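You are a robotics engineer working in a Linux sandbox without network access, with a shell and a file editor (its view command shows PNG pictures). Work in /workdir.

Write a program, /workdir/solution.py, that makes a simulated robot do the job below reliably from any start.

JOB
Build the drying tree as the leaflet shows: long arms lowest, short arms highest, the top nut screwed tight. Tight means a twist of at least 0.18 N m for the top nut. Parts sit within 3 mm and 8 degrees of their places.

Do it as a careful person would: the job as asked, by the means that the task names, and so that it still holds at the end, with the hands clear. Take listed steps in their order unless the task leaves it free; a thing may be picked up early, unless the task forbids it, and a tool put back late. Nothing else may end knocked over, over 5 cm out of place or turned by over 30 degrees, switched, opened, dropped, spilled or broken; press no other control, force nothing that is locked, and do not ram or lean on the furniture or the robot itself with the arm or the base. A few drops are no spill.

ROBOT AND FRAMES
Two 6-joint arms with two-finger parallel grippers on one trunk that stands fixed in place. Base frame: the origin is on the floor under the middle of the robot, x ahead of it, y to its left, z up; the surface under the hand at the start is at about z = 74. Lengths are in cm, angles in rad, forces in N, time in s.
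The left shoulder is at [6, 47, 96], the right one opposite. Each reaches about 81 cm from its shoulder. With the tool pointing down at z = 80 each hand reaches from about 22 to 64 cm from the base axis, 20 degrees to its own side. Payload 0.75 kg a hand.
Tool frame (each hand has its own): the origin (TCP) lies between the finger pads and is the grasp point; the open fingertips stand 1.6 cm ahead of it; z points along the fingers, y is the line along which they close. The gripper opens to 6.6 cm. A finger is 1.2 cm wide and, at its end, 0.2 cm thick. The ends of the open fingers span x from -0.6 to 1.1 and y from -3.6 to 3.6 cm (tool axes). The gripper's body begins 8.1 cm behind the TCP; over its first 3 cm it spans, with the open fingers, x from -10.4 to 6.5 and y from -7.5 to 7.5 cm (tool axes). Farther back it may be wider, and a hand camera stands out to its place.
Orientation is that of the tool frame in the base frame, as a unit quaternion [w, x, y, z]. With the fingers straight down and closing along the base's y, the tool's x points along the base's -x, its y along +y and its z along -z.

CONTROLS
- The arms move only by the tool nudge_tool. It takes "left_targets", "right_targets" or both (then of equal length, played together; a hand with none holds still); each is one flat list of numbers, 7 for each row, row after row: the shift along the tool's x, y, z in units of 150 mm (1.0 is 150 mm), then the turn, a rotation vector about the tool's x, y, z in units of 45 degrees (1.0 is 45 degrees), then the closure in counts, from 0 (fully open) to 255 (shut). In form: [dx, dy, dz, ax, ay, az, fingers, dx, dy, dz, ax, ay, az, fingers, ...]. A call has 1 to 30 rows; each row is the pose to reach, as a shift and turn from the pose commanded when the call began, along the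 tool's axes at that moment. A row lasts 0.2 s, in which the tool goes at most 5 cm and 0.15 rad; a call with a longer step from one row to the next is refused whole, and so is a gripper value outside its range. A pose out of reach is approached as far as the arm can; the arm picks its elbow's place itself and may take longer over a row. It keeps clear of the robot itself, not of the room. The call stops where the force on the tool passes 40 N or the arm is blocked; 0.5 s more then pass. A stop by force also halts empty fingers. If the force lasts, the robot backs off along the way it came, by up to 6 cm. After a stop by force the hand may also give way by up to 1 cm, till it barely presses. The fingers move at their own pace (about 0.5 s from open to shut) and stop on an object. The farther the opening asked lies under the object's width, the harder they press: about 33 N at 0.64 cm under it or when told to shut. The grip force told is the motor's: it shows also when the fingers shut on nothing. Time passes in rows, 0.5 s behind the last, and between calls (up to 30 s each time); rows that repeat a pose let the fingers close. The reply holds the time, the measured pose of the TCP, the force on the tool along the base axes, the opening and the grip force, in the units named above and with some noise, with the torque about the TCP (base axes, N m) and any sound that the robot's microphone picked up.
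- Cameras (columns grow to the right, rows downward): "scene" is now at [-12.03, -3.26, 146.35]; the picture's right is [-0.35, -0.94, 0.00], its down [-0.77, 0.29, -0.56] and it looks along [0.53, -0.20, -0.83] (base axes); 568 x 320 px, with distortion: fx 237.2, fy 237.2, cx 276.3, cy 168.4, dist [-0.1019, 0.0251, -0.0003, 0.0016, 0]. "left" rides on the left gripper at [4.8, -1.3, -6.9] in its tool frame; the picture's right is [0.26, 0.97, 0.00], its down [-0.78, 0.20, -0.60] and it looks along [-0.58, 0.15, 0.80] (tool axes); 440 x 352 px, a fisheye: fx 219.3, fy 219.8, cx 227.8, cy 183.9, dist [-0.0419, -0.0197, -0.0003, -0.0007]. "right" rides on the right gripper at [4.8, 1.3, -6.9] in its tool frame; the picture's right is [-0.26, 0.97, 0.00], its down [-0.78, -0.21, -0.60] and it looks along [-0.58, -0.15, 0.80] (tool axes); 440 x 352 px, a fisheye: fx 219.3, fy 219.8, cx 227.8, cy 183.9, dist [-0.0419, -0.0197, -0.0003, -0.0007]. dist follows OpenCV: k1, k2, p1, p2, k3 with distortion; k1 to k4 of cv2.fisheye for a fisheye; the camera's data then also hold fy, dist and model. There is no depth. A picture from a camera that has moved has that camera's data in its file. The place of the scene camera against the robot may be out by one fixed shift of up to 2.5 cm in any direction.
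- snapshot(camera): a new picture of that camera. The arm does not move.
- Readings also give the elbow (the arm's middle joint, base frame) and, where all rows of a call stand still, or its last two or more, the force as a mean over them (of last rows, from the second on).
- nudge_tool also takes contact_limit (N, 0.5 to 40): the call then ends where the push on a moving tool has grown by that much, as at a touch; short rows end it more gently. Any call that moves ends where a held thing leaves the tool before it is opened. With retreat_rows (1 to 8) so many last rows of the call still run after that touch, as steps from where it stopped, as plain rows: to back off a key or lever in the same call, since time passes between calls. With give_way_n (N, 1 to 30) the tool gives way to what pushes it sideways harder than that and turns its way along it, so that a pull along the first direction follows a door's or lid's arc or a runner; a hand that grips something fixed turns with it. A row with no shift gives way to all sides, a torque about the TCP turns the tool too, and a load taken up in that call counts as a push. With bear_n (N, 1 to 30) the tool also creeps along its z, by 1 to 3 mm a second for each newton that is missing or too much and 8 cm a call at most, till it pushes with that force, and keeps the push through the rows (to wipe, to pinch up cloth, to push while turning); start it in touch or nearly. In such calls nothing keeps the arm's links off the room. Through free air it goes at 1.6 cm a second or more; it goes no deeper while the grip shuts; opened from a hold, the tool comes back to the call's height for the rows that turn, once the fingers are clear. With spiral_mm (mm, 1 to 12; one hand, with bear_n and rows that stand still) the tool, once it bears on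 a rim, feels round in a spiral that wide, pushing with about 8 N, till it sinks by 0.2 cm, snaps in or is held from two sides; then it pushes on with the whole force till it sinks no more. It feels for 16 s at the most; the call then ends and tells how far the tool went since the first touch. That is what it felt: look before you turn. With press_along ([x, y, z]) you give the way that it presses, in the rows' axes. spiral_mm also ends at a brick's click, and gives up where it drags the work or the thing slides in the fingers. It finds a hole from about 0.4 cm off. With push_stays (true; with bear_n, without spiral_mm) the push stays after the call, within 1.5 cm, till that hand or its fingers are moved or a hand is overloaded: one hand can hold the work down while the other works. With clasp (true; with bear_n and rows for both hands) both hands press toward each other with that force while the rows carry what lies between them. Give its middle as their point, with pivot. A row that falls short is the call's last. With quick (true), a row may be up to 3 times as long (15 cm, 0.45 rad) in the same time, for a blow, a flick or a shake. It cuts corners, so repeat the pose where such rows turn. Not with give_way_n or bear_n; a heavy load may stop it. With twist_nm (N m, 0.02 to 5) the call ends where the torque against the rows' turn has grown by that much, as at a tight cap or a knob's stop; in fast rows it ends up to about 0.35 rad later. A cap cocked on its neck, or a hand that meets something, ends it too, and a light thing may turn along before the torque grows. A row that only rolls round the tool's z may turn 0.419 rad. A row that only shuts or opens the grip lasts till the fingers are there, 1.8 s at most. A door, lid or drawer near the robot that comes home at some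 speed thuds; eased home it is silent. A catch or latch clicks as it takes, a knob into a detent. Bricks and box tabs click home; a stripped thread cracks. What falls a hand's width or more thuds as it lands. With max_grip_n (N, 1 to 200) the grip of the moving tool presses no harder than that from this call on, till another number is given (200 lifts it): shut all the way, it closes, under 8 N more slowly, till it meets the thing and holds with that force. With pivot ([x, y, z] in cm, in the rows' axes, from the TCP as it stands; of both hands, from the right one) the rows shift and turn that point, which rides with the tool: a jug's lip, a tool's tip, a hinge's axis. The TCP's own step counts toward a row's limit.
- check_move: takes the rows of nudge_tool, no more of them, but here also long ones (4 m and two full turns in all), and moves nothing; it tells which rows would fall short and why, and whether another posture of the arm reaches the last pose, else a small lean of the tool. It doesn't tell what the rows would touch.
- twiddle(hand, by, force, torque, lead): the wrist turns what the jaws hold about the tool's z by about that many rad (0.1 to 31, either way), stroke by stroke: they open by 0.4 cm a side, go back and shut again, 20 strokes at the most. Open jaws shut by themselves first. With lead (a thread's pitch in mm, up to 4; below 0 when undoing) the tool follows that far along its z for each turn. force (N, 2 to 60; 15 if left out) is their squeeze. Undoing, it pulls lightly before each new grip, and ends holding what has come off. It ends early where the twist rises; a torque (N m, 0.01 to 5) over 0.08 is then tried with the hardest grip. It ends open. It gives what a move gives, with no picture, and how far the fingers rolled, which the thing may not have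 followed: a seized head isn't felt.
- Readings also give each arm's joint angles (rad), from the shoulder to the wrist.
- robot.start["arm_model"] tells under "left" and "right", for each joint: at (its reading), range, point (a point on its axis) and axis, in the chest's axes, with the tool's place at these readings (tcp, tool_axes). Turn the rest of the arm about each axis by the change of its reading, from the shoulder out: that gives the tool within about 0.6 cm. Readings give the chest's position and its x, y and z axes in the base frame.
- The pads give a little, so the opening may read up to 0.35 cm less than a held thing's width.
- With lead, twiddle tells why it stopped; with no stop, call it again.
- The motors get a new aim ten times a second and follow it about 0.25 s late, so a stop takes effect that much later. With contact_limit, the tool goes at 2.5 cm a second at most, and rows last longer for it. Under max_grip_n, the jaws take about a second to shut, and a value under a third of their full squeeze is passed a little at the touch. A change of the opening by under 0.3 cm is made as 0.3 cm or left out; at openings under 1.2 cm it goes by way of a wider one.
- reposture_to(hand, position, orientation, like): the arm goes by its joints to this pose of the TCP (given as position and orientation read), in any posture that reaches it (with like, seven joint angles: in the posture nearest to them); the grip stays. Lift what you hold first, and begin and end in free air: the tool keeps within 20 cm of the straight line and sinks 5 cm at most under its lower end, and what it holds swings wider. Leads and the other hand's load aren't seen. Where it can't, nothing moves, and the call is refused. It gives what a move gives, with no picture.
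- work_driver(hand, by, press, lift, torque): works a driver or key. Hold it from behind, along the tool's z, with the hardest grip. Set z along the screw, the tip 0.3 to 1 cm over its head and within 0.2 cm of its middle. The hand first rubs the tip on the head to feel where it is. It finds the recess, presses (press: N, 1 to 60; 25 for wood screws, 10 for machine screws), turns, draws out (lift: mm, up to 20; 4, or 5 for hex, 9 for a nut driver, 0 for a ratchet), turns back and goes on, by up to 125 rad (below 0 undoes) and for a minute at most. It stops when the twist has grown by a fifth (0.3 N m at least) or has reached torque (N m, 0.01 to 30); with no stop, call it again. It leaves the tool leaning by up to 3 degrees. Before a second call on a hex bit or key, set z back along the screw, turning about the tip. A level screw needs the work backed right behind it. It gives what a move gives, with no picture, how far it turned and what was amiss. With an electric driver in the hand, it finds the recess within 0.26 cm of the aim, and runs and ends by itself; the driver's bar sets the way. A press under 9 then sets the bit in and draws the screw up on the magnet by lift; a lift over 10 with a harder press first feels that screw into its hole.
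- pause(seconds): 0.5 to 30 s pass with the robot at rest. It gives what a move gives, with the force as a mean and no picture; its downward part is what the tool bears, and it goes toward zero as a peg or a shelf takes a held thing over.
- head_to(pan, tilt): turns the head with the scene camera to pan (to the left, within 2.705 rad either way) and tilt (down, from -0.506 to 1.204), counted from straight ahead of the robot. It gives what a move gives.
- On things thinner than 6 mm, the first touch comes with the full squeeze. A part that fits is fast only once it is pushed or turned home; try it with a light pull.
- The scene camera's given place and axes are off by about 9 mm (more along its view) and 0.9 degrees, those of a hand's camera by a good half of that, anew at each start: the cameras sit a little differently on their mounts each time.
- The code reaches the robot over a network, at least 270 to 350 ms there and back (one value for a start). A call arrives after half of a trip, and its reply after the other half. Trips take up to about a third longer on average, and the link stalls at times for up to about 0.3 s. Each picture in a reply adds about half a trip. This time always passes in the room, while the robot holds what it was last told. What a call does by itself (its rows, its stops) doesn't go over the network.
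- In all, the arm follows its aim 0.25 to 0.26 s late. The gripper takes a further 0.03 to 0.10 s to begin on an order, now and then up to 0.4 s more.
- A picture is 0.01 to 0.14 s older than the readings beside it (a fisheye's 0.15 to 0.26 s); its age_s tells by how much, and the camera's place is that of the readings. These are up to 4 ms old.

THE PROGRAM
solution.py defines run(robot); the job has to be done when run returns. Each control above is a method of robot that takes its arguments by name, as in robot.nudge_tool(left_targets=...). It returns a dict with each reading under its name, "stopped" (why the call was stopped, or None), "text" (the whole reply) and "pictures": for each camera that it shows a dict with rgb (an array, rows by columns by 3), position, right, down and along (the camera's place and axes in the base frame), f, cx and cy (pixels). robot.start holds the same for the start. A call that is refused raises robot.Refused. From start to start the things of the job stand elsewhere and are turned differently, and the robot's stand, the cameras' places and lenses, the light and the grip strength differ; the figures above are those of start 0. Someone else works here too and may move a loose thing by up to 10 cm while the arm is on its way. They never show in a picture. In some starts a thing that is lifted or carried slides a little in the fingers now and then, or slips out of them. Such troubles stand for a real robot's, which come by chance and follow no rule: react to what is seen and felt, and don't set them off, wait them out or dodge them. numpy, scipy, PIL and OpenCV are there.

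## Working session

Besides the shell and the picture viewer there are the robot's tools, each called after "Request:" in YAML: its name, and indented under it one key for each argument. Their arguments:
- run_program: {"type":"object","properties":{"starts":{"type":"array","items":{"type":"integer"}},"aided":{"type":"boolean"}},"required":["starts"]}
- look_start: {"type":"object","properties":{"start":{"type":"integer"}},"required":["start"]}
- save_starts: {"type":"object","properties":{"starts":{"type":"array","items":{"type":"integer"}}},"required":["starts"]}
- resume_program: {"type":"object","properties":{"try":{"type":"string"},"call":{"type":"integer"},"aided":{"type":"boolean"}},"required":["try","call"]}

Start 0 reads:
clock: 0.0
left_position: [32.04, 14.97, 104.4]
left_orientation: [-0.008, 0.002, 1.0, 0.009]
left_force: [0.7, -0.4, -0.3]
left_torque: [-0.01, -0.04, 0.03]
left_grip_width: 6.59
left_grip_force: 0.1
left_joint angles: [0.888, 0.197, 0.0, 1.37, 0.002, 1.599, 0.883]
left_elbow: [13.39, 37.89, 124.22]
right_position: [38.95, -14.68, 97.63]
right_orientation: [-0.009, -0.003, 1.0, -0.009]
right_force: [0.0, 1.2, -0.1]
right_torque: [0.01, -0.02, -0.01]
right_grip_width: 6.59
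right_grip_force: 0.2
right_joint angles: [0.775, 0.389, 0.0, 1.311, 0.002, 1.466, 0.768]
right_elbow: [18.09, -35.2, 121.49]
chest position: [-0.0, 0.01, 96.02]
chest axes: [[1.0, -0.0002, 0.0], [0.0002, 1.0, 0.0], [0.0, 0.0, 1.0]]
head pan, tilt: [-0.361, 0.972]
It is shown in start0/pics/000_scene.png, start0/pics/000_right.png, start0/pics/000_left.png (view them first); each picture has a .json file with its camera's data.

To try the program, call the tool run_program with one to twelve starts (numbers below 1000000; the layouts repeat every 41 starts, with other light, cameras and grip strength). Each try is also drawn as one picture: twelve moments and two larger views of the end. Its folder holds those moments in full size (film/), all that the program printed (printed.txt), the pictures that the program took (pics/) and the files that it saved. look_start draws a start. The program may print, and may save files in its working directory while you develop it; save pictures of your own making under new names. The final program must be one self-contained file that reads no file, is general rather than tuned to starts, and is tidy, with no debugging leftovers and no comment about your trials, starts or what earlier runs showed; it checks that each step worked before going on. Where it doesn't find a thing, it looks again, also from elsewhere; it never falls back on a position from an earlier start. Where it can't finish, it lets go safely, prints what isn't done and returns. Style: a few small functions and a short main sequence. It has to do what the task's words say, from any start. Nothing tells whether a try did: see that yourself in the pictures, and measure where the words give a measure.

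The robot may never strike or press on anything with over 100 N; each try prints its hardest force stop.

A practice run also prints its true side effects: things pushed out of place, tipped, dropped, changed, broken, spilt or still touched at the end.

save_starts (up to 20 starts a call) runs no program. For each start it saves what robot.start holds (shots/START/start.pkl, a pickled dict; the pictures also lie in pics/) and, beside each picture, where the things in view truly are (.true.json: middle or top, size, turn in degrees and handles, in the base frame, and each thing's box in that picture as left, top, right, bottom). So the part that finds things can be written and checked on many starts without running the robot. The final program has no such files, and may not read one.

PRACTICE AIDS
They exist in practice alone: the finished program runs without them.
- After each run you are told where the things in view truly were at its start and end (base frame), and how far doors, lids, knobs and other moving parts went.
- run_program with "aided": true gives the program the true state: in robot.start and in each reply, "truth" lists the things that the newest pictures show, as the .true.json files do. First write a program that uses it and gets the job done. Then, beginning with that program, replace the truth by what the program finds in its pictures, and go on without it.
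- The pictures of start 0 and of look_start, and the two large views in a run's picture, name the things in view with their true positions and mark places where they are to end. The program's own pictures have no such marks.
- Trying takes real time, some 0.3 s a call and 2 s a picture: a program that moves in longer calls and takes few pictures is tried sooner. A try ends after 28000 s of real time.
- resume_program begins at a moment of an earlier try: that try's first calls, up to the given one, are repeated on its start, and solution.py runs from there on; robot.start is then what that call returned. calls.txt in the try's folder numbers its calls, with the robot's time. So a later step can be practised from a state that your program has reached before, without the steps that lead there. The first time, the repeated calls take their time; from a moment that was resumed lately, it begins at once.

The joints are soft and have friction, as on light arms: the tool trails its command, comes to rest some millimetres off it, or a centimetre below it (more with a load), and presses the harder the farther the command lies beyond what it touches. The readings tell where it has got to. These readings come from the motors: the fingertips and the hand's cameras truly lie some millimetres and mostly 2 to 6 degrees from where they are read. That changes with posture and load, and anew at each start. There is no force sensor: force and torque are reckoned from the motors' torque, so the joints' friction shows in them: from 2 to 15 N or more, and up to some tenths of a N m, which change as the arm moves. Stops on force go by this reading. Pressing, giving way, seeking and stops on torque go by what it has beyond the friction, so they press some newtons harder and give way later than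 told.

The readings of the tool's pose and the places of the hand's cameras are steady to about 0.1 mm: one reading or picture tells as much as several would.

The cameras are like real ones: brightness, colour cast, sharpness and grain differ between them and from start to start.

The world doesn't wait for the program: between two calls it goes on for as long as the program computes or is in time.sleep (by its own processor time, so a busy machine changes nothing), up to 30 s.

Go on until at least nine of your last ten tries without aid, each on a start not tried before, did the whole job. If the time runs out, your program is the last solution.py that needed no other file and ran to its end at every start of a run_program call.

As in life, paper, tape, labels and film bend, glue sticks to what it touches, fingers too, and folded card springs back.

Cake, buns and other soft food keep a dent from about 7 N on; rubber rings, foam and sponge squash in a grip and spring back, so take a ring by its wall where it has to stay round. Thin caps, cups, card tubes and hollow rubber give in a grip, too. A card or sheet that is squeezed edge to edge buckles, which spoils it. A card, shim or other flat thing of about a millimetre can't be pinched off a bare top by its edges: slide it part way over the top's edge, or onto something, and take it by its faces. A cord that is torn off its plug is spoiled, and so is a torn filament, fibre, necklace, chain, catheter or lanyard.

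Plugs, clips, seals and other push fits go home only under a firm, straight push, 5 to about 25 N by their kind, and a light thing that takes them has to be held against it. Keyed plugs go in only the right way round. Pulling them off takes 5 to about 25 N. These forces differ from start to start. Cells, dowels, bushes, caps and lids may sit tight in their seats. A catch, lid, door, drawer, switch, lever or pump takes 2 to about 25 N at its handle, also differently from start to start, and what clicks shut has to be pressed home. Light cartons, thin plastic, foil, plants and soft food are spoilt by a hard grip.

```bash
cd /workdir; ls -laR . | head -50; cat start0/pics/*.json; nproc; free -g; python3 -c "import cv2, scipy, numpy; print(cv2.__version__, scipy.__version__, numpy.__version__)"; pip list 2>/dev/null
```

```text
.:
total 16
drwxr-xr-x  4 agent agent 4096 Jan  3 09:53 .
drwxr-xr-x 22 root  root  4096 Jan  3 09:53 ..
drwxr-xr-x  2 agent agent 4096 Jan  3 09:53 pics
drwxr-xr-x  3 agent agent 4096 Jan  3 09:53 start0

./pics:
total 8
drwxr-xr-x 2 agent agent 4096 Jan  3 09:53 .
drwxr-xr-x 4 agent agent 4096 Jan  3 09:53 ..

./start0:
total 12
drwxr-xr-x 3 agent agent 4096 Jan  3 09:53 .
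drwxr-xr-x 4 agent agent 4096 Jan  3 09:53 ..
drwxr-xr-x 2 agent agent 4096 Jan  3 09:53 pics

./start0/pics:
total 716
drwxr-xr-x 2 agent agent   4096 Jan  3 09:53 .
drwxr-xr-x 3 agent agent   4096 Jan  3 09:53 ..
-rw-r--r-- 1 agent agent    275 Jan  1  1970 000_left.json
-rw-r--r-- 1 agent agent 221633 Jan  1  1970 000_left.png
-rw-r--r-- 1 agent agent    277 Jan  1  1970 000_right.json
-rw-r--r-- 1 agent agent 223914 Jan  1  1970 000_right.png
-rw-r--r-- 1 agent agent    275 Jan  1  1970 000_scene.json
-rw-r--r-- 1 agent agent 258905 Jan  1  1970 000_scene.png
{"position": [27.31, 13.61, 111.45], "right": [-0.2514, 0.9677, 0.0222], "down": [0.7856, 0.1906, 0.5887], "along": [0.5655, 0.1654, -0.8081], "f": 219.3, "cx": 227.8, "cy": 183.9, "fy": 219.8, "dist": [-0.0419, -0.0197, -0.0003, -0.0007], "model": "fisheye", "age_s": 0.175}{"position": [34.25, -13.27, 104.48], "right": [0.2502, 0.968, -0.0189], "down": [0.7869, -0.1919, 0.5864], "along": [0.5641, -0.1616, -0.8098], "f": 219.3, "cx": 227.8, "cy": 183.9, "fy": 219.8, "dist": [-0.0419, -0.0197, -0.0003, -0.0007], "model": "fisheye", "age_s": 0.219}{"position": [-12.03, -3.26, 146.35], "right": [-0.3534, -0.9355, 0.0], "down": [-0.773, 0.292, -0.5633], "along": [0.5269, -0.1991, -0.8263], "f": 237.2, "cx": 276.3, "cy": 168.4, "fy": 237.2, "dist": [-0.1019, 0.0251, -0.0003, 0.0016, 0], "model": "radial", "age_s": 0.026}2
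               total        used        free      shared  buff/cache   available
Mem:               3           0           3           0           0           3
Swap:              0           0           0
4.12.0 1.16.1 2.3.5
```

View /workdir/start0/pics/000_scene.png

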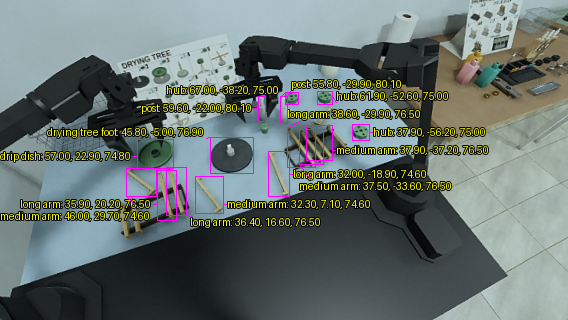

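View /workdir/start0/pics/000_right.png

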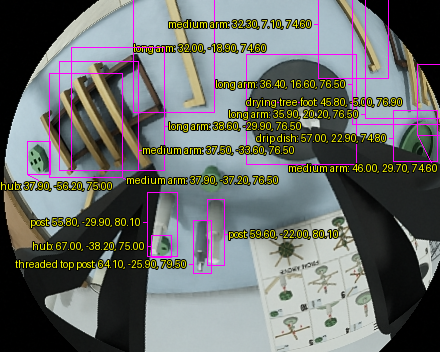

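View /workdir/start0/pics/000_left.png

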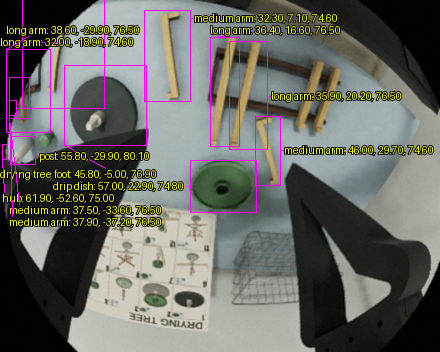

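Request:
save_starts:
  starts: [0,1,2,3,4,5,6,7,8,9,10,11,12,13,14,15,16,17,18,19]

```text
shots/0: start.pkl, pics/000_scene.true.json, pics/000_right.true.json, pics/000_left.true.json
shots/1: start.pkl, pics/000_scene.true.json, pics/000_right.true.json, pics/000_left.true.json
shots/2: start.pkl, pics/000_scene.true.json, pics/000_right.true.json, pics/000_left.true.json
shots/3: start.pkl, pics/000_scene.true.json, pics/000_right.true.json, pics/000_left.true.json
shots/4: start.pkl, pics/000_scene.true.json, pics/000_right.true.json, pics/000_left.true.json
shots/5: start.pkl, pics/000_scene.true.json, pics/000_right.true.json, pics/000_left.true.json
shots/6: start.pkl, pics/000_scene.true.json, pics/000_right.true.json, pics/000_left.true.json
shots/7: start.pkl, pics/000_scene.true.json, pics/000_right.true.json, pics/000_left.true.json
shots/8: start.pkl, pics/000_scene.true.json, pics/000_right.true.json, pics/000_left.true.json
shots/9: start.pkl, pics/000_scene.true.json, pics/000_right.true.json, pics/000_left.true.json
shots/10: start.pkl, pics/000_scene.true.json, pics/000_right.true.json, pics/000_left.true.json
shots/11: start.pkl, pics/000_scene.true.json, pics/000_right.true.json, pics/000_left.true.json
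shots/12: start.pkl, pics/000_scene.true.json, pics/000_right.true.json, pics/000_left.true.json
shots/13: start.pkl, pics/000_scene.true.json, pics/000_right.true.json, pics/000_left.true.json
shots/14: start.pkl, pics/000_scene.true.json, pics/000_right.true.json, pics/000_left.true.json
shots/15: start.pkl, pics/000_scene.true.json, pics/000_right.true.json, pics/000_left.true.json
shots/16: start.pkl, pics/000_scene.true.json, pics/000_right.true.json, pics/000_left.true.json
shots/17: start.pkl, pics/000_scene.true.json, pics/000_right.true.json, pics/000_left.true.json
shots/18: start.pkl, pics/000_scene.true.json, pics/000_right.true.json, pics/000_left.true.json
shots/19: start.pkl, pics/000_scene.true.json, pics/000_right.true.json, pics/000_left.true.json
```

Request:
look_start:
  start: 1

```text
clock: 0.0
left_position: [32.25, 14.52, 105.37]
left_orientation: [-0.008, 0.002, 1.0, 0.01]
left_force: [0.4, 0.0, 0.3]
left_torque: [0.01, 0.0, -0.03]
left_grip_width: 6.61
left_grip_force: 0.0
left_joint angles: [0.892, 0.216, 0.0, 1.311, 0.0, 1.639, 0.887]
left_elbow: [13.71, 37.48, 124.0]
right_position: [26.08, -12.56, 107.47]
right_orientation: [-0.005, -0.002, 1.0, -0.01]
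right_force: [0.1, -0.9, -0.1]
right_torque: [0.02, -0.01, 0.0]
right_grip_width: 6.61
right_grip_force: 0.0
right_joint angles: [1.042, 0.152, 0.0, 1.33, 0.0, 1.682, 1.037]
right_elbow: [11.21, -38.0, 124.81]
chest position: [0.01, -0.01, 96.01]
chest axes: [[1.0, -0.0002, 0.0], [0.0002, 1.0, 0.0], [0.0, 0.0, 1.0]]
head pan, tilt: [-0.019, 0.853]
pictures: runs/002_start1/pics/000_scene.png, runs/002_start1/pics/000_right.png, runs/002_start1/pics/000_left.png
```

```bash
cd /workdir; ls -R shots/0; cat shots/0/pics/000_scene.true.json; python3 -c "
import pickle
d=pickle.load(open('shots/0/start.pkl','rb'))
for k,v in d.items():
    if k!='pictures': print(k, v)
    else:
        for c,p in v.items(): print(c,{a:(b if a!='rgb' else b.shape) for a,b in p.items()})
"
```

```text
shots/0:
pics
start.pkl

shots/0/pics:
000_left.json
000_left.png
000_left.true.json
000_right.json
000_right.png
000_right.true.json
000_scene.json
000_scene.png
000_scene.true.json
{"time_s": 0.0, "things": [{"name": "drying tree foot", "centre": [45.8, -5.0, 76.9], "size": [16.0, 16.0, 5.8], "yaw": -90.0, "tilt": 0, "foot_top_z": [74.0, 79.8], "box": [210, 137, 253, 173]}, {"name": "drip dish", "centre": [57.0, 22.9, 74.8], "size": [14.2, 14.2, 1.7], "yaw": -93.0, "tilt": 0, "foot_top_z": [74.0, 75.7], "box": [137, 139, 173, 168]}, {"name": "post", "centre": [59.6, -22.0, 80.1], "size": [2.6, 2.6, 12.3], "yaw": -96.0, "tilt": 0, "foot_top_z": [74.0, 86.3], "box": [258, 96, 265, 121]}, {"name": "hub", "centre": [67.0, -38.2, 75.0], "size": [5.9, 5.9, 2.0], "yaw": -105.0, "tilt": 0, "foot_top_z": [74.0, 76.0], "box": [285, 92, 298, 104]}, {"name": "long arm", "centre": [36.4, 16.6, 76.5], "size": [18.6, 1.2, 3.9], "yaw": 7.0, "tilt": 0, "foot_top_z": [74.6, 78.5], "box": [166, 167, 186, 215]},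 {"name": "long arm", "centre": [32.0, -18.9, 74.6], "size": [18.6, 1.2, 3.9], "yaw": 179.0, "tilt": 90, "foot_top_z": [74.0, 75.2], "box": [268, 151, 289, 196]}, {"name": "long arm", "centre": [35.9, 20.2, 76.5], "size": [18.6, 1.2, 3.9], "yaw": 7.0, "tilt": 0, "foot_top_z": [74.6, 78.5], "box": [157, 170, 176, 220]}, {"name": "long arm", "centre": [38.6, -29.9, 76.5], "size": [18.6, 1.2, 3.9], "yaw": 6.0, "tilt": 0, "foot_top_z": [74.6, 78.5], "box": [287, 127, 315, 167]}, {"name": "post", "centre": [55.8, -29.9, 80.1], "size": [2.6, 2.6, 12.3], "yaw": -59.0, "tilt": 0, "foot_top_z": [74.0, 86.3], "box": [280, 96, 287, 123]}, {"name": "hub", "centre": [61.9, -52.6, 75.0], "size": [5.9, 5.9, 2.0], "yaw": -2.0, "tilt": 0, "foot_top_z": [74.0, 76.0], "box": [317, 91, 332, 104]}, {"name": "medium arm", "centre": [32.3, 7.1, 74.6], "size": [15.6, 1.2, 3.9], "yaw": 21.0, "tilt": 90, "foot_top_z": [74.0, 75.2], "box": [195, 176, 223, 213]}, {"name": "medium arm", "centre": [37.5, -33.6, 76.5], "size": [15.6, 1.2, 3.9], "yaw": 6.0, "tilt": 0, "foot_top_z": [74.6, 78.5], "box": [299, 129, 323, 164]}, {"name": "medium arm", "centre": [46.0, 29.7, 74.6], "size": [15.6, 1.2, 3.9], "yaw": 37.0, "tilt": 90, "foot_top_z": [74.0, 75.2], "box": [126, 168, 156, 196]}, {"name": "medium arm", "centre": [37.9, -37.2, 76.5], "size": [15.6, 1.2, 3.9], "yaw": 6.0, "tilt": 0, "foot_top_z": [74.6, 78.5], "box": [306, 125, 332, 160]}, {"name": "threaded top post", "centre": [64.1, -25.9, 79.5], "size": [2.6, 2.6, 10.9], "yaw": -83.0, "tilt": 0, "foot_top_z": [74.0, 84.9]}, {"name": "hub", "centre": [37.9, -56.2, 75.0], "size": [5.9, 5.9, 2.0], "yaw": -5.0, "tilt": 0, "foot_top_z": [74.0, 76.0], "box": [352, 124, 369, 140]}]}stopped None
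text clock: 0.0
left_position: [32.04, 14.97, 104.4]
left_orientation: [-0.008, 0.002, 1.0, 0.009]
left_force: [0.7, -0.4, -0.3]
left_torque: [-0.01, -0.04, 0.03]
left_grip_width: 6.59
left_grip_force: 0.1
left_joint angles: [0.888, 0.197, 0.0, 1.37, 0.002, 1.599, 0.883]
left_elbow: [13.39, 37.89, 124.22]
right_position: [38.95, -14.68, 97.63]
right_orientation: [-0.009, -0.003, 1.0, -0.009]
right_force: [0.0, 1.2, -0.1]
right_torque: [0.01, -0.02, -0.01]
right_grip_width: 6.59
right_grip_force: 0.2
right_joint angles: [0.775, 0.389, 0.0, 1.311, 0.002, 1.466, 0.768]
right_elbow: [18.09, -35.2, 121.49]
chest position: [-0.0, 0.01, 96.02]
chest axes: [[1.0, -0.0002, 0.0], [0.0002, 1.0, 0.0], [0.0, 0.0, 1.0]]
head pan, tilt: [-0.361, 0.972]
clock 0.0
left_position [32.04, 14.97, 104.4]
left_orientation [-0.008, 0.002, 1.0, 0.009]
left_force [0.7, -0.4, -0.3]
left_torque [-0.01, -0.04, 0.03]
left_grip_width 6.59
left_grip_force 0.1
left_joint angles [0.888, 0.197, 0.0, 1.37, 0.002, 1.599, 0.883]
left_elbow [13.39, 37.89, 124.22]
right_position [38.95, -14.68, 97.63]
right_orientation [-0.009, -0.003, 1.0, -0.009]
right_force [0.0, 1.2, -0.1]
right_torque [0.01, -0.02, -0.01]
right_grip_width 6.59
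right_grip_force 0.2
right_joint angles [0.775, 0.389, 0.0, 1.311, 0.002, 1.466, 0.768]
right_elbow [18.09, -35.2, 121.49]
chest position [-0.0, 0.01, 96.02]
chest axes [[1.0, -0.0002, 0.0], [0.0002, 1.0, 0.0], [0.0, 0.0, 1.0]]
head pan, tilt [-0.361, 0.972]
scene {'position': array([-12.03,  -3.26, 146.35]), 'right': array([-0.3534, -0.9355,  0.    ]), 'down': array([-0.773 ,  0.292 , -0.5633]), 'along': array([ 0.5269, -0.1991, -0.8263]), 'f': 237.2, 'cx': 276.3, 'cy': 168.4, 'fy': 237.2, 'dist': array([-0.1019,  0.0251, -0.0003,  0.0016,  0.    ]), 'model': 'radial', 'age_s': 0.026, 'rgb': (320, 568, 3)}
right {'position': array([ 34.25, -13.27, 104.48]), 'right': array([ 0.2502,  0.968 , -0.0189]), 'down': array([ 0.7869, -0.1919,  0.5864]), 'along': array([ 0.5641, -0.1616, -0.8098]), 'f': 219.3, 'cx': 227.8, 'cy': 183.9, 'fy': 219.8, 'dist': array([-0.0419, -0.0197, -0.0003, -0.0007]), 'model': 'fisheye', 'age_s': 0.219, 'rgb': (352, 440, 3)}
left {'position': array([ 27.31,  13.61, 111.45]), 'right': array([-0.2514,  0.9677,  0.0222]), 'down': array([0.7856, 0.1906, 0.5887]), 'along': array([ 0.5655,  0.1654, -0.8081]), 'f': 219.3, 'cx': 227.8, 'cy': 183.9, 'fy': 219.8, 'dist': array([-0.0419, -0.0197, -0.0003, -0.0007]), 'model': 'fisheye', 'age_s': 0.175, 'rgb': (352, 440, 3)}
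arm_model {'left': {'at': [0.88767, 0.19757, 0.00017, 1.36956, 0.00175, 1.5982, 0.88279], 'range': [[-3.05433, 3.05433], [-1.81514, 1.22173], [0.0, 0.0], [0.03491, 3.10669], [-3.05433, 3.05433], [-1.8326, 2.19911], [-3.05433, 3.05433]], 'point': [[6.0, 47.0, -4.81], [6.0, 47.0, 0.0], [6.0, 47.0, 0.0], [13.4, 37.9, 28.25], [26.03, 22.39, 28.32], [32.34, 14.64, 28.36], [32.17, 14.82, 17.88]], 'axis': [[0.0, 0.0, -1.0], [0.7756, 0.6313, 0.0], [0.0, 0.0, 0.0], [0.7756, 0.6313, 0.0], [-0.6313, 0.7756, -0.0036], [0.7756, 0.6313, -0.0017], [0.0163, -0.0174, 0.9997]], 'slides': [False, False, False, False, False, False, False], 'tcp': [32.02, 14.98, 8.39], 'tool_axes': [[-0.9999, 0.0039, 0.0156], [0.0042, 0.9998, 0.0174], [-0.0155, 0.0174, -0.9997]]}, 'right': {'at': [0.77562, 0.38938, 0.0, 1.31127, 0.00087, 1.46573, 0.76864], 'range': [[-3.05433, 3.05433], [-1.81514, 1.22173], [0.0, 0.0], [0.03491, 3.10669], [-3.05433, 3.05433], [-1.8326, 2.19911], [-3.05433, 3.05433]], 'point': [[6.0, -47.0, -4.8], [6.0, -47.0, 0.0], [6.0, -47.0, 0.0], [18.06, -35.17, 25.49], [32.22, -21.29, 22.91], [39.31, -14.34, 21.61], [39.11, -14.52, 11.14]], 'axis': [[0.0, 0.0, 1.0], [-0.7001, 0.714, 0.0], [0.0, 0.0, 0.0], [-0.7001, 0.714, 0.0], [0.708, 0.6942, -0.1295], [-0.7, 0.7141, 0.0009], [-0.0183, -0.0167, -0.9997]], 'slides': [False, False, False, False, False, False, False], 'tcp': [38.95, -14.68, 1.64], 'tool_axes': [[-0.9998, -0.0059, 0.0177], [-0.0061, 0.9998, -0.0166], [-0.0176, -0.0167, -0.9997]]}}
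```

View /workdir/runs/002_start1/pics/000_scene.png

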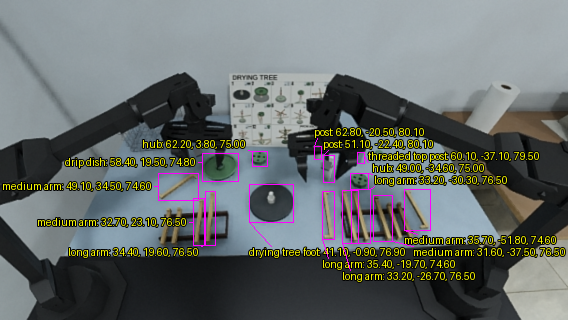

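```bash
cd /workdir; mkdir -p tmp; python3 -c "
import pickle,cv2,numpy as np
for s in range(4):
    d=pickle.load(open(f'shots/{s}/start.pkl','rb'))
    im=d['pictures']['scene']['rgb']
    cv2.imwrite(f'tmp/s{s}.png',cv2.resize(im[:,:,::-1],None,fx=3,fy=3,interpolation=cv2.INTER_CUBIC))
"
for s in 0 1 2 3; do python3 - <<E
import json
seen={}
for c in ['scene','left','right']:
    for t in json.load(open('shots/$s/pics/000_%s.true.json'%c))['things']:
        seen[(t['name'],tuple(t['centre']))]=t
print('start',$s)
for k in sorted(seen): t=seen[k]; print('  ',{a:b for a,b in t.items() if a!='box'})
E
done
```

```text
start 0
   {'name': 'drip dish', 'centre': [57.0, 22.9, 74.8], 'size': [14.2, 14.2, 1.7], 'yaw': -93.0, 'tilt': 0, 'foot_top_z': [74.0, 75.7]}
   {'name': 'drying tree foot', 'centre': [45.8, -5.0, 76.9], 'size': [16.0, 16.0, 5.8], 'yaw': -90.0, 'tilt': 0, 'foot_top_z': [74.0, 79.8]}
   {'name': 'hub', 'centre': [37.9, -56.2, 75.0], 'size': [5.9, 5.9, 2.0], 'yaw': -5.0, 'tilt': 0, 'foot_top_z': [74.0, 76.0]}
   {'name': 'hub', 'centre': [61.9, -52.6, 75.0], 'size': [5.9, 5.9, 2.0], 'yaw': -2.0, 'tilt': 0, 'foot_top_z': [74.0, 76.0]}
   {'name': 'hub', 'centre': [67.0, -38.2, 75.0], 'size': [5.9, 5.9, 2.0], 'yaw': -105.0, 'tilt': 0, 'foot_top_z': [74.0, 76.0]}
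   {'name': 'long arm', 'centre': [32.0, -18.9, 74.6], 'size': [18.6, 1.2, 3.9], 'yaw': 179.0, 'tilt': 90, 'foot_top_z': [74.0, 75.2]}
   {'name': 'long arm', 'centre': [35.9, 20.2, 76.5], 'size': [18.6, 1.2, 3.9], 'yaw': 7.0, 'tilt': 0, 'foot_top_z': [74.6, 78.5]}
   {'name': 'long arm', 'centre': [36.4, 16.6, 76.5], 'size': [18.6, 1.2, 3.9], 'yaw': 7.0, 'tilt': 0, 'foot_top_z': [74.6, 78.5]}
   {'name': 'long arm', 'centre': [38.6, -29.9, 76.5], 'size': [18.6, 1.2, 3.9], 'yaw': 6.0, 'tilt': 0, 'foot_top_z': [74.6, 78.5]}
   {'name': 'medium arm', 'centre': [32.3, 7.1, 74.6], 'size': [15.6, 1.2, 3.9], 'yaw': 21.0, 'tilt': 90, 'foot_top_z': [74.0, 75.2]}
   {'name': 'medium arm', 'centre': [37.5, -33.6, 76.5], 'size': [15.6, 1.2, 3.9], 'yaw': 6.0, 'tilt': 0, 'foot_top_z': [74.6, 78.5]}
   {'name': 'medium arm', 'centre': [37.9, -37.2, 76.5], 'size': [15.6, 1.2, 3.9], 'yaw': 6.0, 'tilt': 0, 'foot_top_z': [74.6, 78.5]}
   {'name': 'medium arm', 'centre': [46.0, 29.7, 74.6], 'size': [15.6, 1.2, 3.9], 'yaw': 37.0, 'tilt': 90, 'foot_top_z': [74.0, 75.2]}
   {'name': 'post', 'centre': [55.8, -29.9, 80.1], 'size': [2.6, 2.6, 12.3], 'yaw': -59.0, 'tilt': 0, 'foot_top_z': [74.0, 86.3]}
   {'name': 'post', 'centre': [59.6, -22.0, 80.1], 'size': [2.6, 2.6, 12.3], 'yaw': -96.0, 'tilt': 0, 'foot_top_z': [74.0, 86.3]}
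   {'name': 'threaded top post', 'centre': [64.1, -25.9, 79.5], 'size': [2.6, 2.6, 10.9], 'yaw': -83.0, 'tilt': 0, 'foot_top_z': [74.0, 84.9]}
start 1
   {'name': 'drip dish', 'centre': [58.4, 19.5, 74.8], 'size': [14.2, 14.2, 1.7], 'yaw': -90.0, 'tilt': 0, 'foot_top_z': [74.0, 75.7]}
   {'name': 'drying tree foot', 'centre': [41.1, -0.9, 76.9], 'size': [16.0, 16.0, 5.8], 'yaw': 80.0, 'tilt': 0, 'foot_top_z': [74.0, 79.8]}
   {'name': 'hub', 'centre': [49.0, -34.6, 75.0], 'size': [5.9, 5.9, 2.0], 'yaw': -27.0, 'tilt': 0, 'foot_top_z': [74.0, 76.0]}
   {'name': 'hub', 'centre': [62.2, 3.8, 75.0], 'size': [5.9, 5.9, 2.0], 'yaw': 80.0, 'tilt': 0, 'foot_top_z': [74.0, 76.0]}
   {'name': 'hub', 'centre': [75.2, -33.7, 75.0], 'size': [5.9, 5.9, 2.0], 'yaw': 117.0, 'tilt': 0, 'foot_top_z': [74.0, 76.0]}
   {'name': 'long arm', 'centre': [33.2, -30.3, 76.5], 'size': [18.6, 1.2, 3.9], 'yaw': 0.0, 'tilt': 0, 'foot_top_z': [74.6, 78.5]}
   {'name': 'long arm', 'centre': [33.2, -26.7, 76.5], 'size': [18.6, 1.2, 3.9], 'yaw': 0.0, 'tilt': 0, 'foot_top_z': [74.6, 78.5]}
   {'name': 'long arm', 'centre': [34.4, 19.6, 76.5], 'size': [18.6, 1.2, 3.9], 'yaw': 3.0, 'tilt': 0, 'foot_top_z': [74.6, 78.5]}
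   {'name': 'long arm', 'centre': [35.4, -19.7, 74.6], 'size': [18.6, 1.2, 3.9], 'yaw': -2.0, 'tilt': 90, 'foot_top_z': [74.0, 75.2]}
   {'name': 'medium arm', 'centre': [31.6, -37.5, 76.5], 'size': [15.6, 1.2, 3.9], 'yaw': 0.0, 'tilt': 0, 'foot_top_z': [74.6, 78.5]}
   {'name': 'medium arm', 'centre': [32.7, 23.1, 76.5], 'size': [15.6, 1.2, 3.9], 'yaw': 3.0, 'tilt': 0, 'foot_top_z': [74.6, 78.5]}
   {'name': 'medium arm', 'centre': [35.7, -51.8, 74.6], 'size': [15.6, 1.2, 3.9], 'yaw': 6.0, 'tilt': 90, 'foot_top_z': [74.0, 75.2]}
   {'name': 'medium arm', 'centre': [49.1, 34.5, 74.6], 'size': [15.6, 1.2, 3.9], 'yaw': 137.0, 'tilt': 90, 'foot_top_z': [74.0, 75.2]}
   {'name': 'post', 'centre': [51.1, -22.4, 80.1], 'size': [2.6, 2.6, 12.3], 'yaw': -66.0, 'tilt': 0, 'foot_top_z': [74.0, 86.3]}
   {'name': 'post', 'centre': [62.8, -20.5, 80.1], 'size': [2.6, 2.6, 12.3], 'yaw': -95.0, 'tilt': 0, 'foot_top_z': [74.0, 86.3]}
   {'name': 'threaded top post', 'centre': [60.1, -37.1, 79.5], 'size': [2.6, 2.6, 10.9], 'yaw': -55.0, 'tilt': 0, 'foot_top_z': [74.0, 84.9]}
start 2
   {'name': 'drip dish', 'centre': [53.9, 17.5, 74.8], 'size': [14.2, 14.2, 1.7], 'yaw': 70.0, 'tilt': 0, 'foot_top_z': [74.0, 75.7]}
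   {'name': 'drying tree foot', 'centre': [42.4, -10.4, 76.9], 'size': [16.0, 16.0, 5.8], 'yaw': -88.0, 'tilt': 0, 'foot_top_z': [74.0, 79.8]}
   {'name': 'hub', 'centre': [25.6, -61.9, 75.0], 'size': [5.9, 5.9, 2.0], 'yaw': -78.0, 'tilt': 0, 'foot_top_z': [74.0, 76.0]}
   {'name': 'hub', 'centre': [47.1, -40.4, 75.0], 'size': [5.9, 5.9, 2.0], 'yaw': -131.0, 'tilt': 0, 'foot_top_z': [74.0, 76.0]}
   {'name': 'hub', 'centre': [57.6, -20.2, 75.0], 'size': [5.9, 5.9, 2.0], 'yaw': -131.0, 'tilt': 0, 'foot_top_z': [74.0, 76.0]}
   {'name': 'long arm', 'centre': [28.4, 12.4, 76.5], 'size': [18.6, 1.2, 3.9], 'yaw': -29.0, 'tilt': 0, 'foot_top_z': [74.6, 78.5]}
   {'name': 'long arm', 'centre': [28.6, 5.0, 74.8], 'size': [18.6, 1.2, 3.9], 'yaw': -31.0, 'tilt': 90, 'foot_top_z': [74.0, 75.6]}
   {'name': 'long arm', 'centre': [29.7, -32.0, 76.5], 'size': [18.6, 1.2, 3.9], 'yaw': -6.0, 'tilt': 0, 'foot_top_z': [74.6, 78.5]}
   {'name': 'long arm', 'centre': [30.1, -28.4, 76.5], 'size': [18.6, 1.2, 3.9], 'yaw': -6.0, 'tilt': 0, 'foot_top_z': [74.6, 78.5]}
   {'name': 'medium arm', 'centre': [26.5, -3.6, 74.6], 'size': [15.6, 1.2, 3.9], 'yaw': -56.0, 'tilt': 90, 'foot_top_z': [74.0, 75.2]}
   {'name': 'medium arm', 'centre': [27.5, -39.0, 76.5], 'size': [15.6, 1.2, 3.9], 'yaw': -6.0, 'tilt': 0, 'foot_top_z': [74.6, 78.5]}
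   {'name': 'medium arm', 'centre': [27.8, -35.4, 76.5], 'size': [15.6, 1.2, 3.9], 'yaw': -6.0, 'tilt': 0, 'foot_top_z': [74.6, 78.5]}
   {'name': 'medium arm', 'centre': [30.6, 19.5, 76.5], 'size': [15.6, 1.2, 3.9], 'yaw': -29.0, 'tilt': 0, 'foot_top_z': [74.6, 78.5]}
   {'name': 'post', 'centre': [45.2, -28.6, 80.1], 'size': [2.6, 2.6, 12.3], 'yaw': -104.0, 'tilt': 0, 'foot_top_z': [74.0, 86.3]}
   {'name': 'post', 'centre': [51.4, -28.2, 80.1], 'size': [2.6, 2.6, 12.3], 'yaw': -100.0, 'tilt': 0, 'foot_top_z': [74.0, 86.3]}
   {'name': 'threaded top post', 'centre': [55.1, -43.1, 79.5], 'size': [2.6, 2.6, 10.9], 'yaw': -89.0, 'tilt': 0, 'foot_top_z': [74.0, 84.9]}
start 3
   {'name': 'drip dish', 'centre': [51.2, 25.9, 74.8], 'size': [14.2, 14.2, 1.7], 'yaw': 169.0, 'tilt': 0, 'foot_top_z': [74.0, 75.7]}
   {'name': 'drying tree foot', 'centre': [50.7, -0.3, 76.9], 'size': [16.0, 16.0, 5.8], 'yaw': 95.0, 'tilt': 0, 'foot_top_z': [74.0, 79.8]}
   {'name': 'hub', 'centre': [27.0, -9.6, 75.0], 'size': [5.9, 5.9, 2.0], 'yaw': -139.0, 'tilt': 0, 'foot_top_z': [74.0, 76.0]}
   {'name': 'hub', 'centre': [43.0, -14.7, 75.0], 'size': [5.9, 5.9, 2.0], 'yaw': 14.0, 'tilt': 0, 'foot_top_z': [74.0, 76.0]}
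   {'name': 'hub', 'centre': [63.5, -34.4, 75.0], 'size': [5.9, 5.9, 2.0], 'yaw': 41.0, 'tilt': 0, 'foot_top_z': [74.0, 76.0]}
   {'name': 'long arm', 'centre': [23.2, 5.2, 75.5], 'size': [18.6, 1.2, 3.9], 'yaw': -92.0, 'tilt': 88, 'foot_top_z': [73.9, 77.2]}
   {'name': 'long arm', 'centre': [30.1, 6.2, 74.6], 'size': [18.6, 1.2, 3.9], 'yaw': -21.0, 'tilt': 90, 'foot_top_z': [74.0, 75.2]}
   {'name': 'long arm', 'centre': [30.5, -26.6, 76.5], 'size': [18.6, 1.2, 3.9], 'yaw': -7.0, 'tilt': 0, 'foot_top_z': [74.6, 78.5]}
   {'name': 'long arm', 'centre': [30.9, -23.0, 76.5], 'size': [18.6, 1.2, 3.9], 'yaw': -7.0, 'tilt': 0, 'foot_top_z': [74.6, 78.5]}
   {'name': 'medium arm', 'centre': [28.1, -33.5, 76.5], 'size': [15.6, 1.2, 3.9], 'yaw': -7.0, 'tilt': 0, 'foot_top_z': [74.6, 78.5]}
   {'name': 'medium arm', 'centre': [28.6, -29.9, 76.5], 'size': [15.6, 1.2, 3.9], 'yaw': -7.0, 'tilt': 0, 'foot_top_z': [74.6, 78.5]}
   {'name': 'medium arm', 'centre': [31.1, 28.2, 76.5], 'size': [15.6, 1.2, 3.9], 'yaw': -2.0, 'tilt': 0, 'foot_top_z': [74.6, 78.5]}
   {'name': 'medium arm', 'centre': [31.2, 31.8, 76.5], 'size': [15.6, 1.2, 3.9], 'yaw': -2.0, 'tilt': 0, 'foot_top_z': [74.6, 78.5]}
   {'name': 'post', 'centre': [48.0, -24.1, 80.1], 'size': [2.6, 2.6, 12.3], 'yaw': -59.0, 'tilt': 0, 'foot_top_z': [74.0, 86.3]}
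   {'name': 'post', 'centre': [59.3, -13.1, 80.1], 'size': [2.6, 2.6, 12.3], 'yaw': -101.0, 'tilt': 0, 'foot_top_z': [74.0, 86.3]}
   {'name': 'threaded top post', 'centre': [43.7, -33.0, 79.5], 'size': [2.6, 2.6, 10.9], 'yaw': -82.0, 'tilt': 0, 'foot_top_z': [74.0, 84.9]}
```

View /workdir/tmp/s0.png

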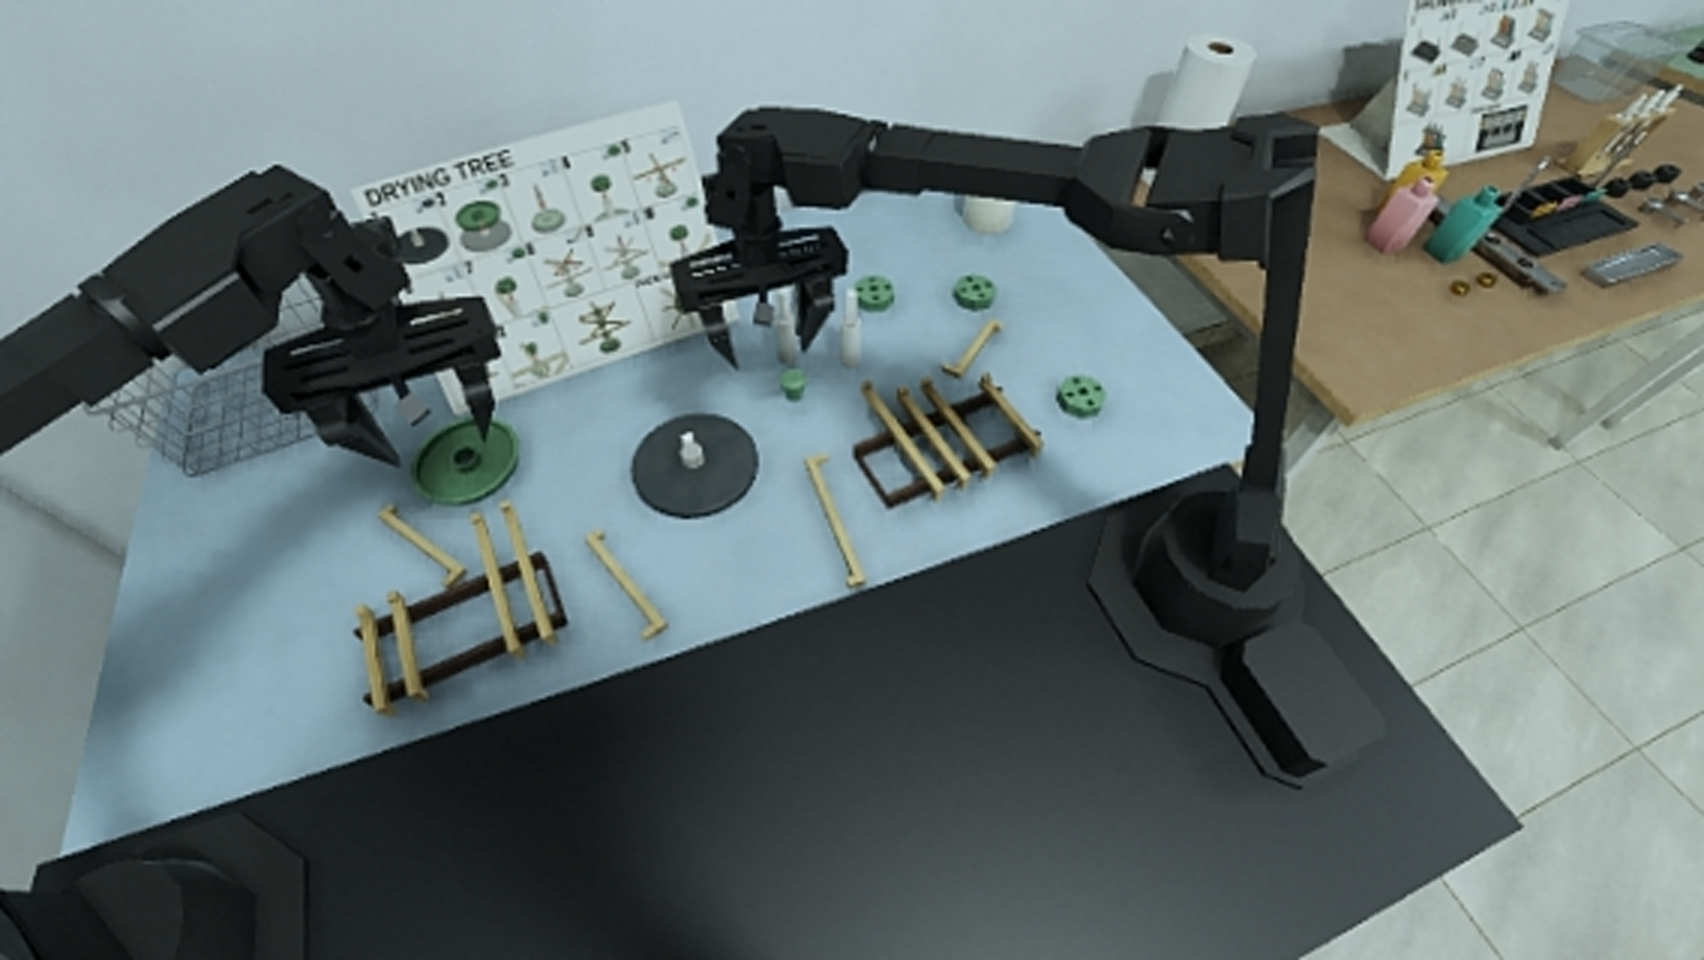

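View /workdir/tmp/s1.png

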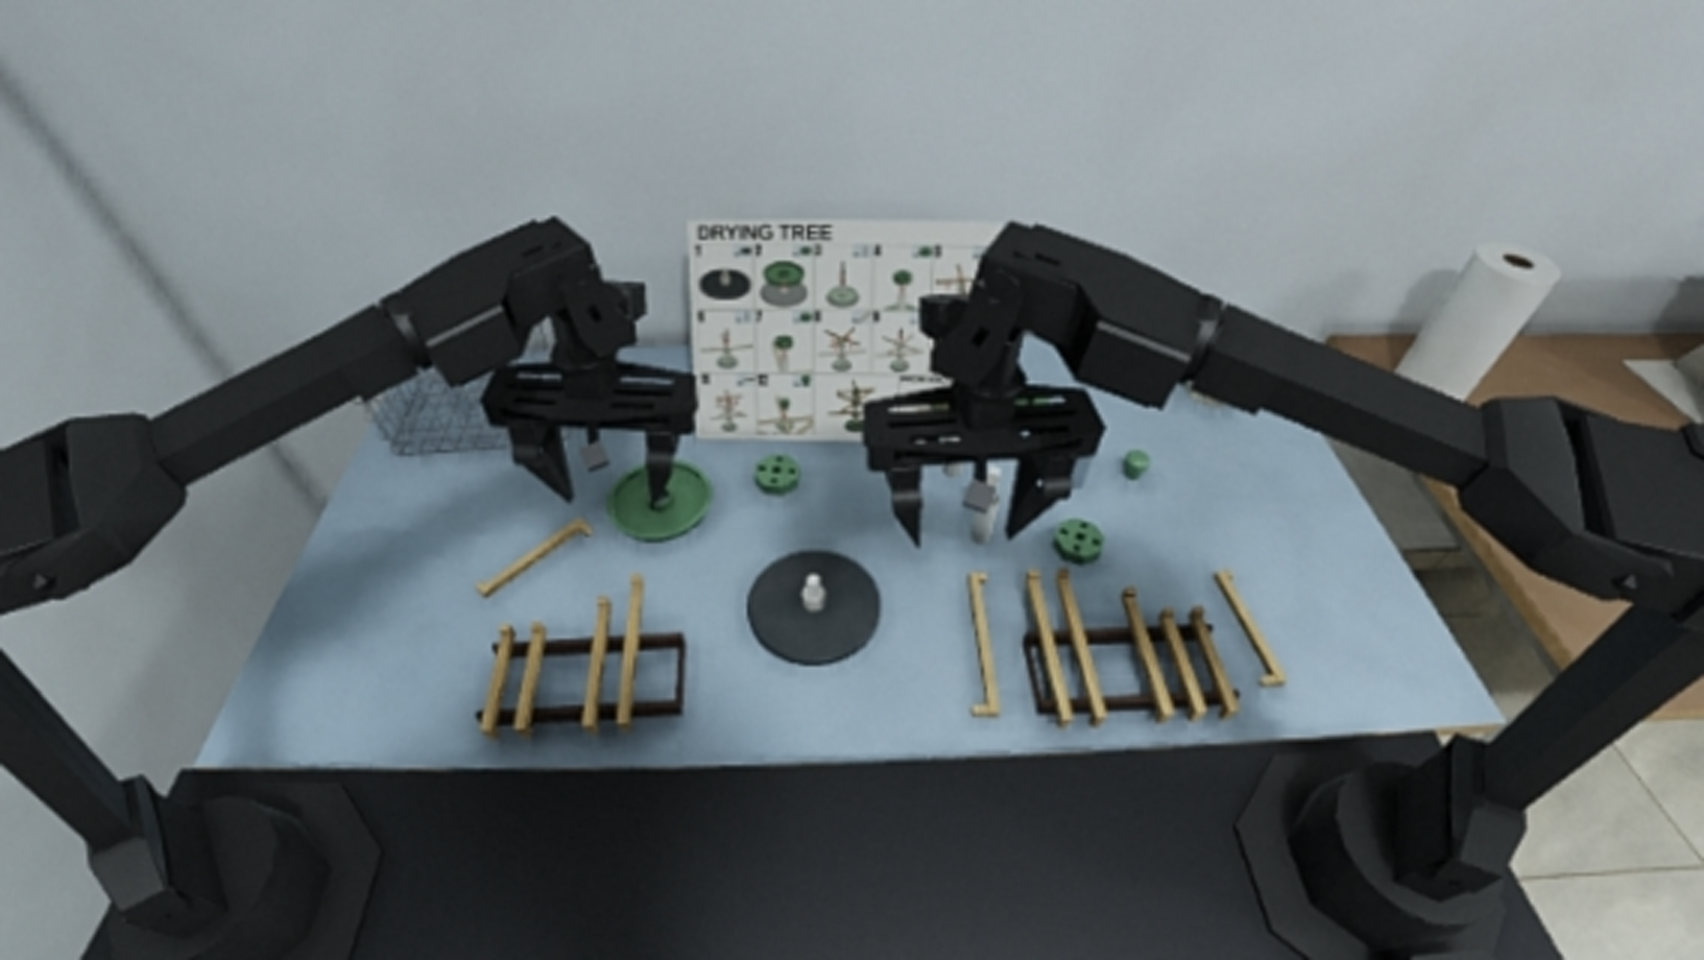

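Request:
save_starts:
  starts: [20,21,22,23,24,25,26,27,28,29,30,31,32,33,34,35,36,37,38,39]

```text
shots/20: start.pkl, pics/000_scene.true.json, pics/000_right.true.json, pics/000_left.true.json
shots/21: start.pkl, pics/000_scene.true.json, pics/000_right.true.json, pics/000_left.true.json
shots/22: start.pkl, pics/000_scene.true.json, pics/000_right.true.json, pics/000_left.true.json
shots/23: start.pkl, pics/000_scene.true.json, pics/000_right.true.json, pics/000_left.true.json
shots/24: start.pkl, pics/000_scene.true.json, pics/000_right.true.json, pics/000_left.true.json
shots/25: start.pkl, pics/000_scene.true.json, pics/000_right.true.json, pics/000_left.true.json
shots/26: start.pkl, pics/000_scene.true.json, pics/000_right.true.json, pics/000_left.true.json
shots/27: start.pkl, pics/000_scene.true.json, pics/000_right.true.json, pics/000_left.true.json
shots/28: start.pkl, pics/000_scene.true.json, pics/000_right.true.json, pics/000_left.true.json
shots/29: start.pkl, pics/000_scene.true.json, pics/000_right.true.json, pics/000_left.true.json
shots/30: start.pkl, pics/000_scene.true.json, pics/000_right.true.json, pics/000_left.true.json
shots/31: start.pkl, pics/000_scene.true.json, pics/000_right.true.json, pics/000_left.true.json
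shots/32: start.pkl, pics/000_scene.true.json, pics/000_right.true.json, pics/000_left.true.json
shots/33: start.pkl, pics/000_scene.true.json, pics/000_right.true.json, pics/000_left.true.json
shots/34: start.pkl, pics/000_scene.true.json, pics/000_right.true.json, pics/000_left.true.json
shots/35: start.pkl, pics/000_scene.true.json, pics/000_right.true.json, pics/000_left.true.json
shots/36: start.pkl, pics/000_scene.true.json, pics/000_right.true.json, pics/000_left.true.json
shots/37: start.pkl, pics/000_scene.true.json, pics/000_right.true.json, pics/000_left.true.json
shots/38: start.pkl, pics/000_scene.true.json, pics/000_right.true.json, pics/000_left.true.json
shots/39: start.pkl, pics/000_scene.true.json, pics/000_right.true.json, pics/000_left.true.json
```

Request:
save_starts:
  starts: [40,41,42,43]

```text
shots/40: start.pkl, pics/000_scene.true.json, pics/000_right.true.json, pics/000_left.true.json
shots/41: start.pkl, pics/000_scene.true.json, pics/000_right.true.json, pics/000_left.true.json
shots/42: start.pkl, pics/000_scene.true.json, pics/000_right.true.json, pics/000_left.true.json
shots/43: start.pkl, pics/000_scene.true.json, pics/000_right.true.json, pics/000_left.true.json
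```

```bash
cd /workdir; python3 -c "
import pickle,cv2,numpy as np
ims=[]
for s in range(44):
    d=pickle.load(open(f'shots/{s}/start.pkl','rb'))
    im=d['pictures']['scene']['rgb'][:,:,::-1].copy()
    cv2.putText(im,str(s),(5,25),0,0.9,(0,0,255),2)
    ims.append(im)
ims+= [np.zeros_like(im)]*4
for k in range(4):
    sub=ims[k*12:k*12+12]
    cv2.imwrite(f'tmp/m{k}.png',np.vstack([np.hstack(sub[i*3:i*3+3]) for i in range(4)]))
"
```

```text
(no output)
```

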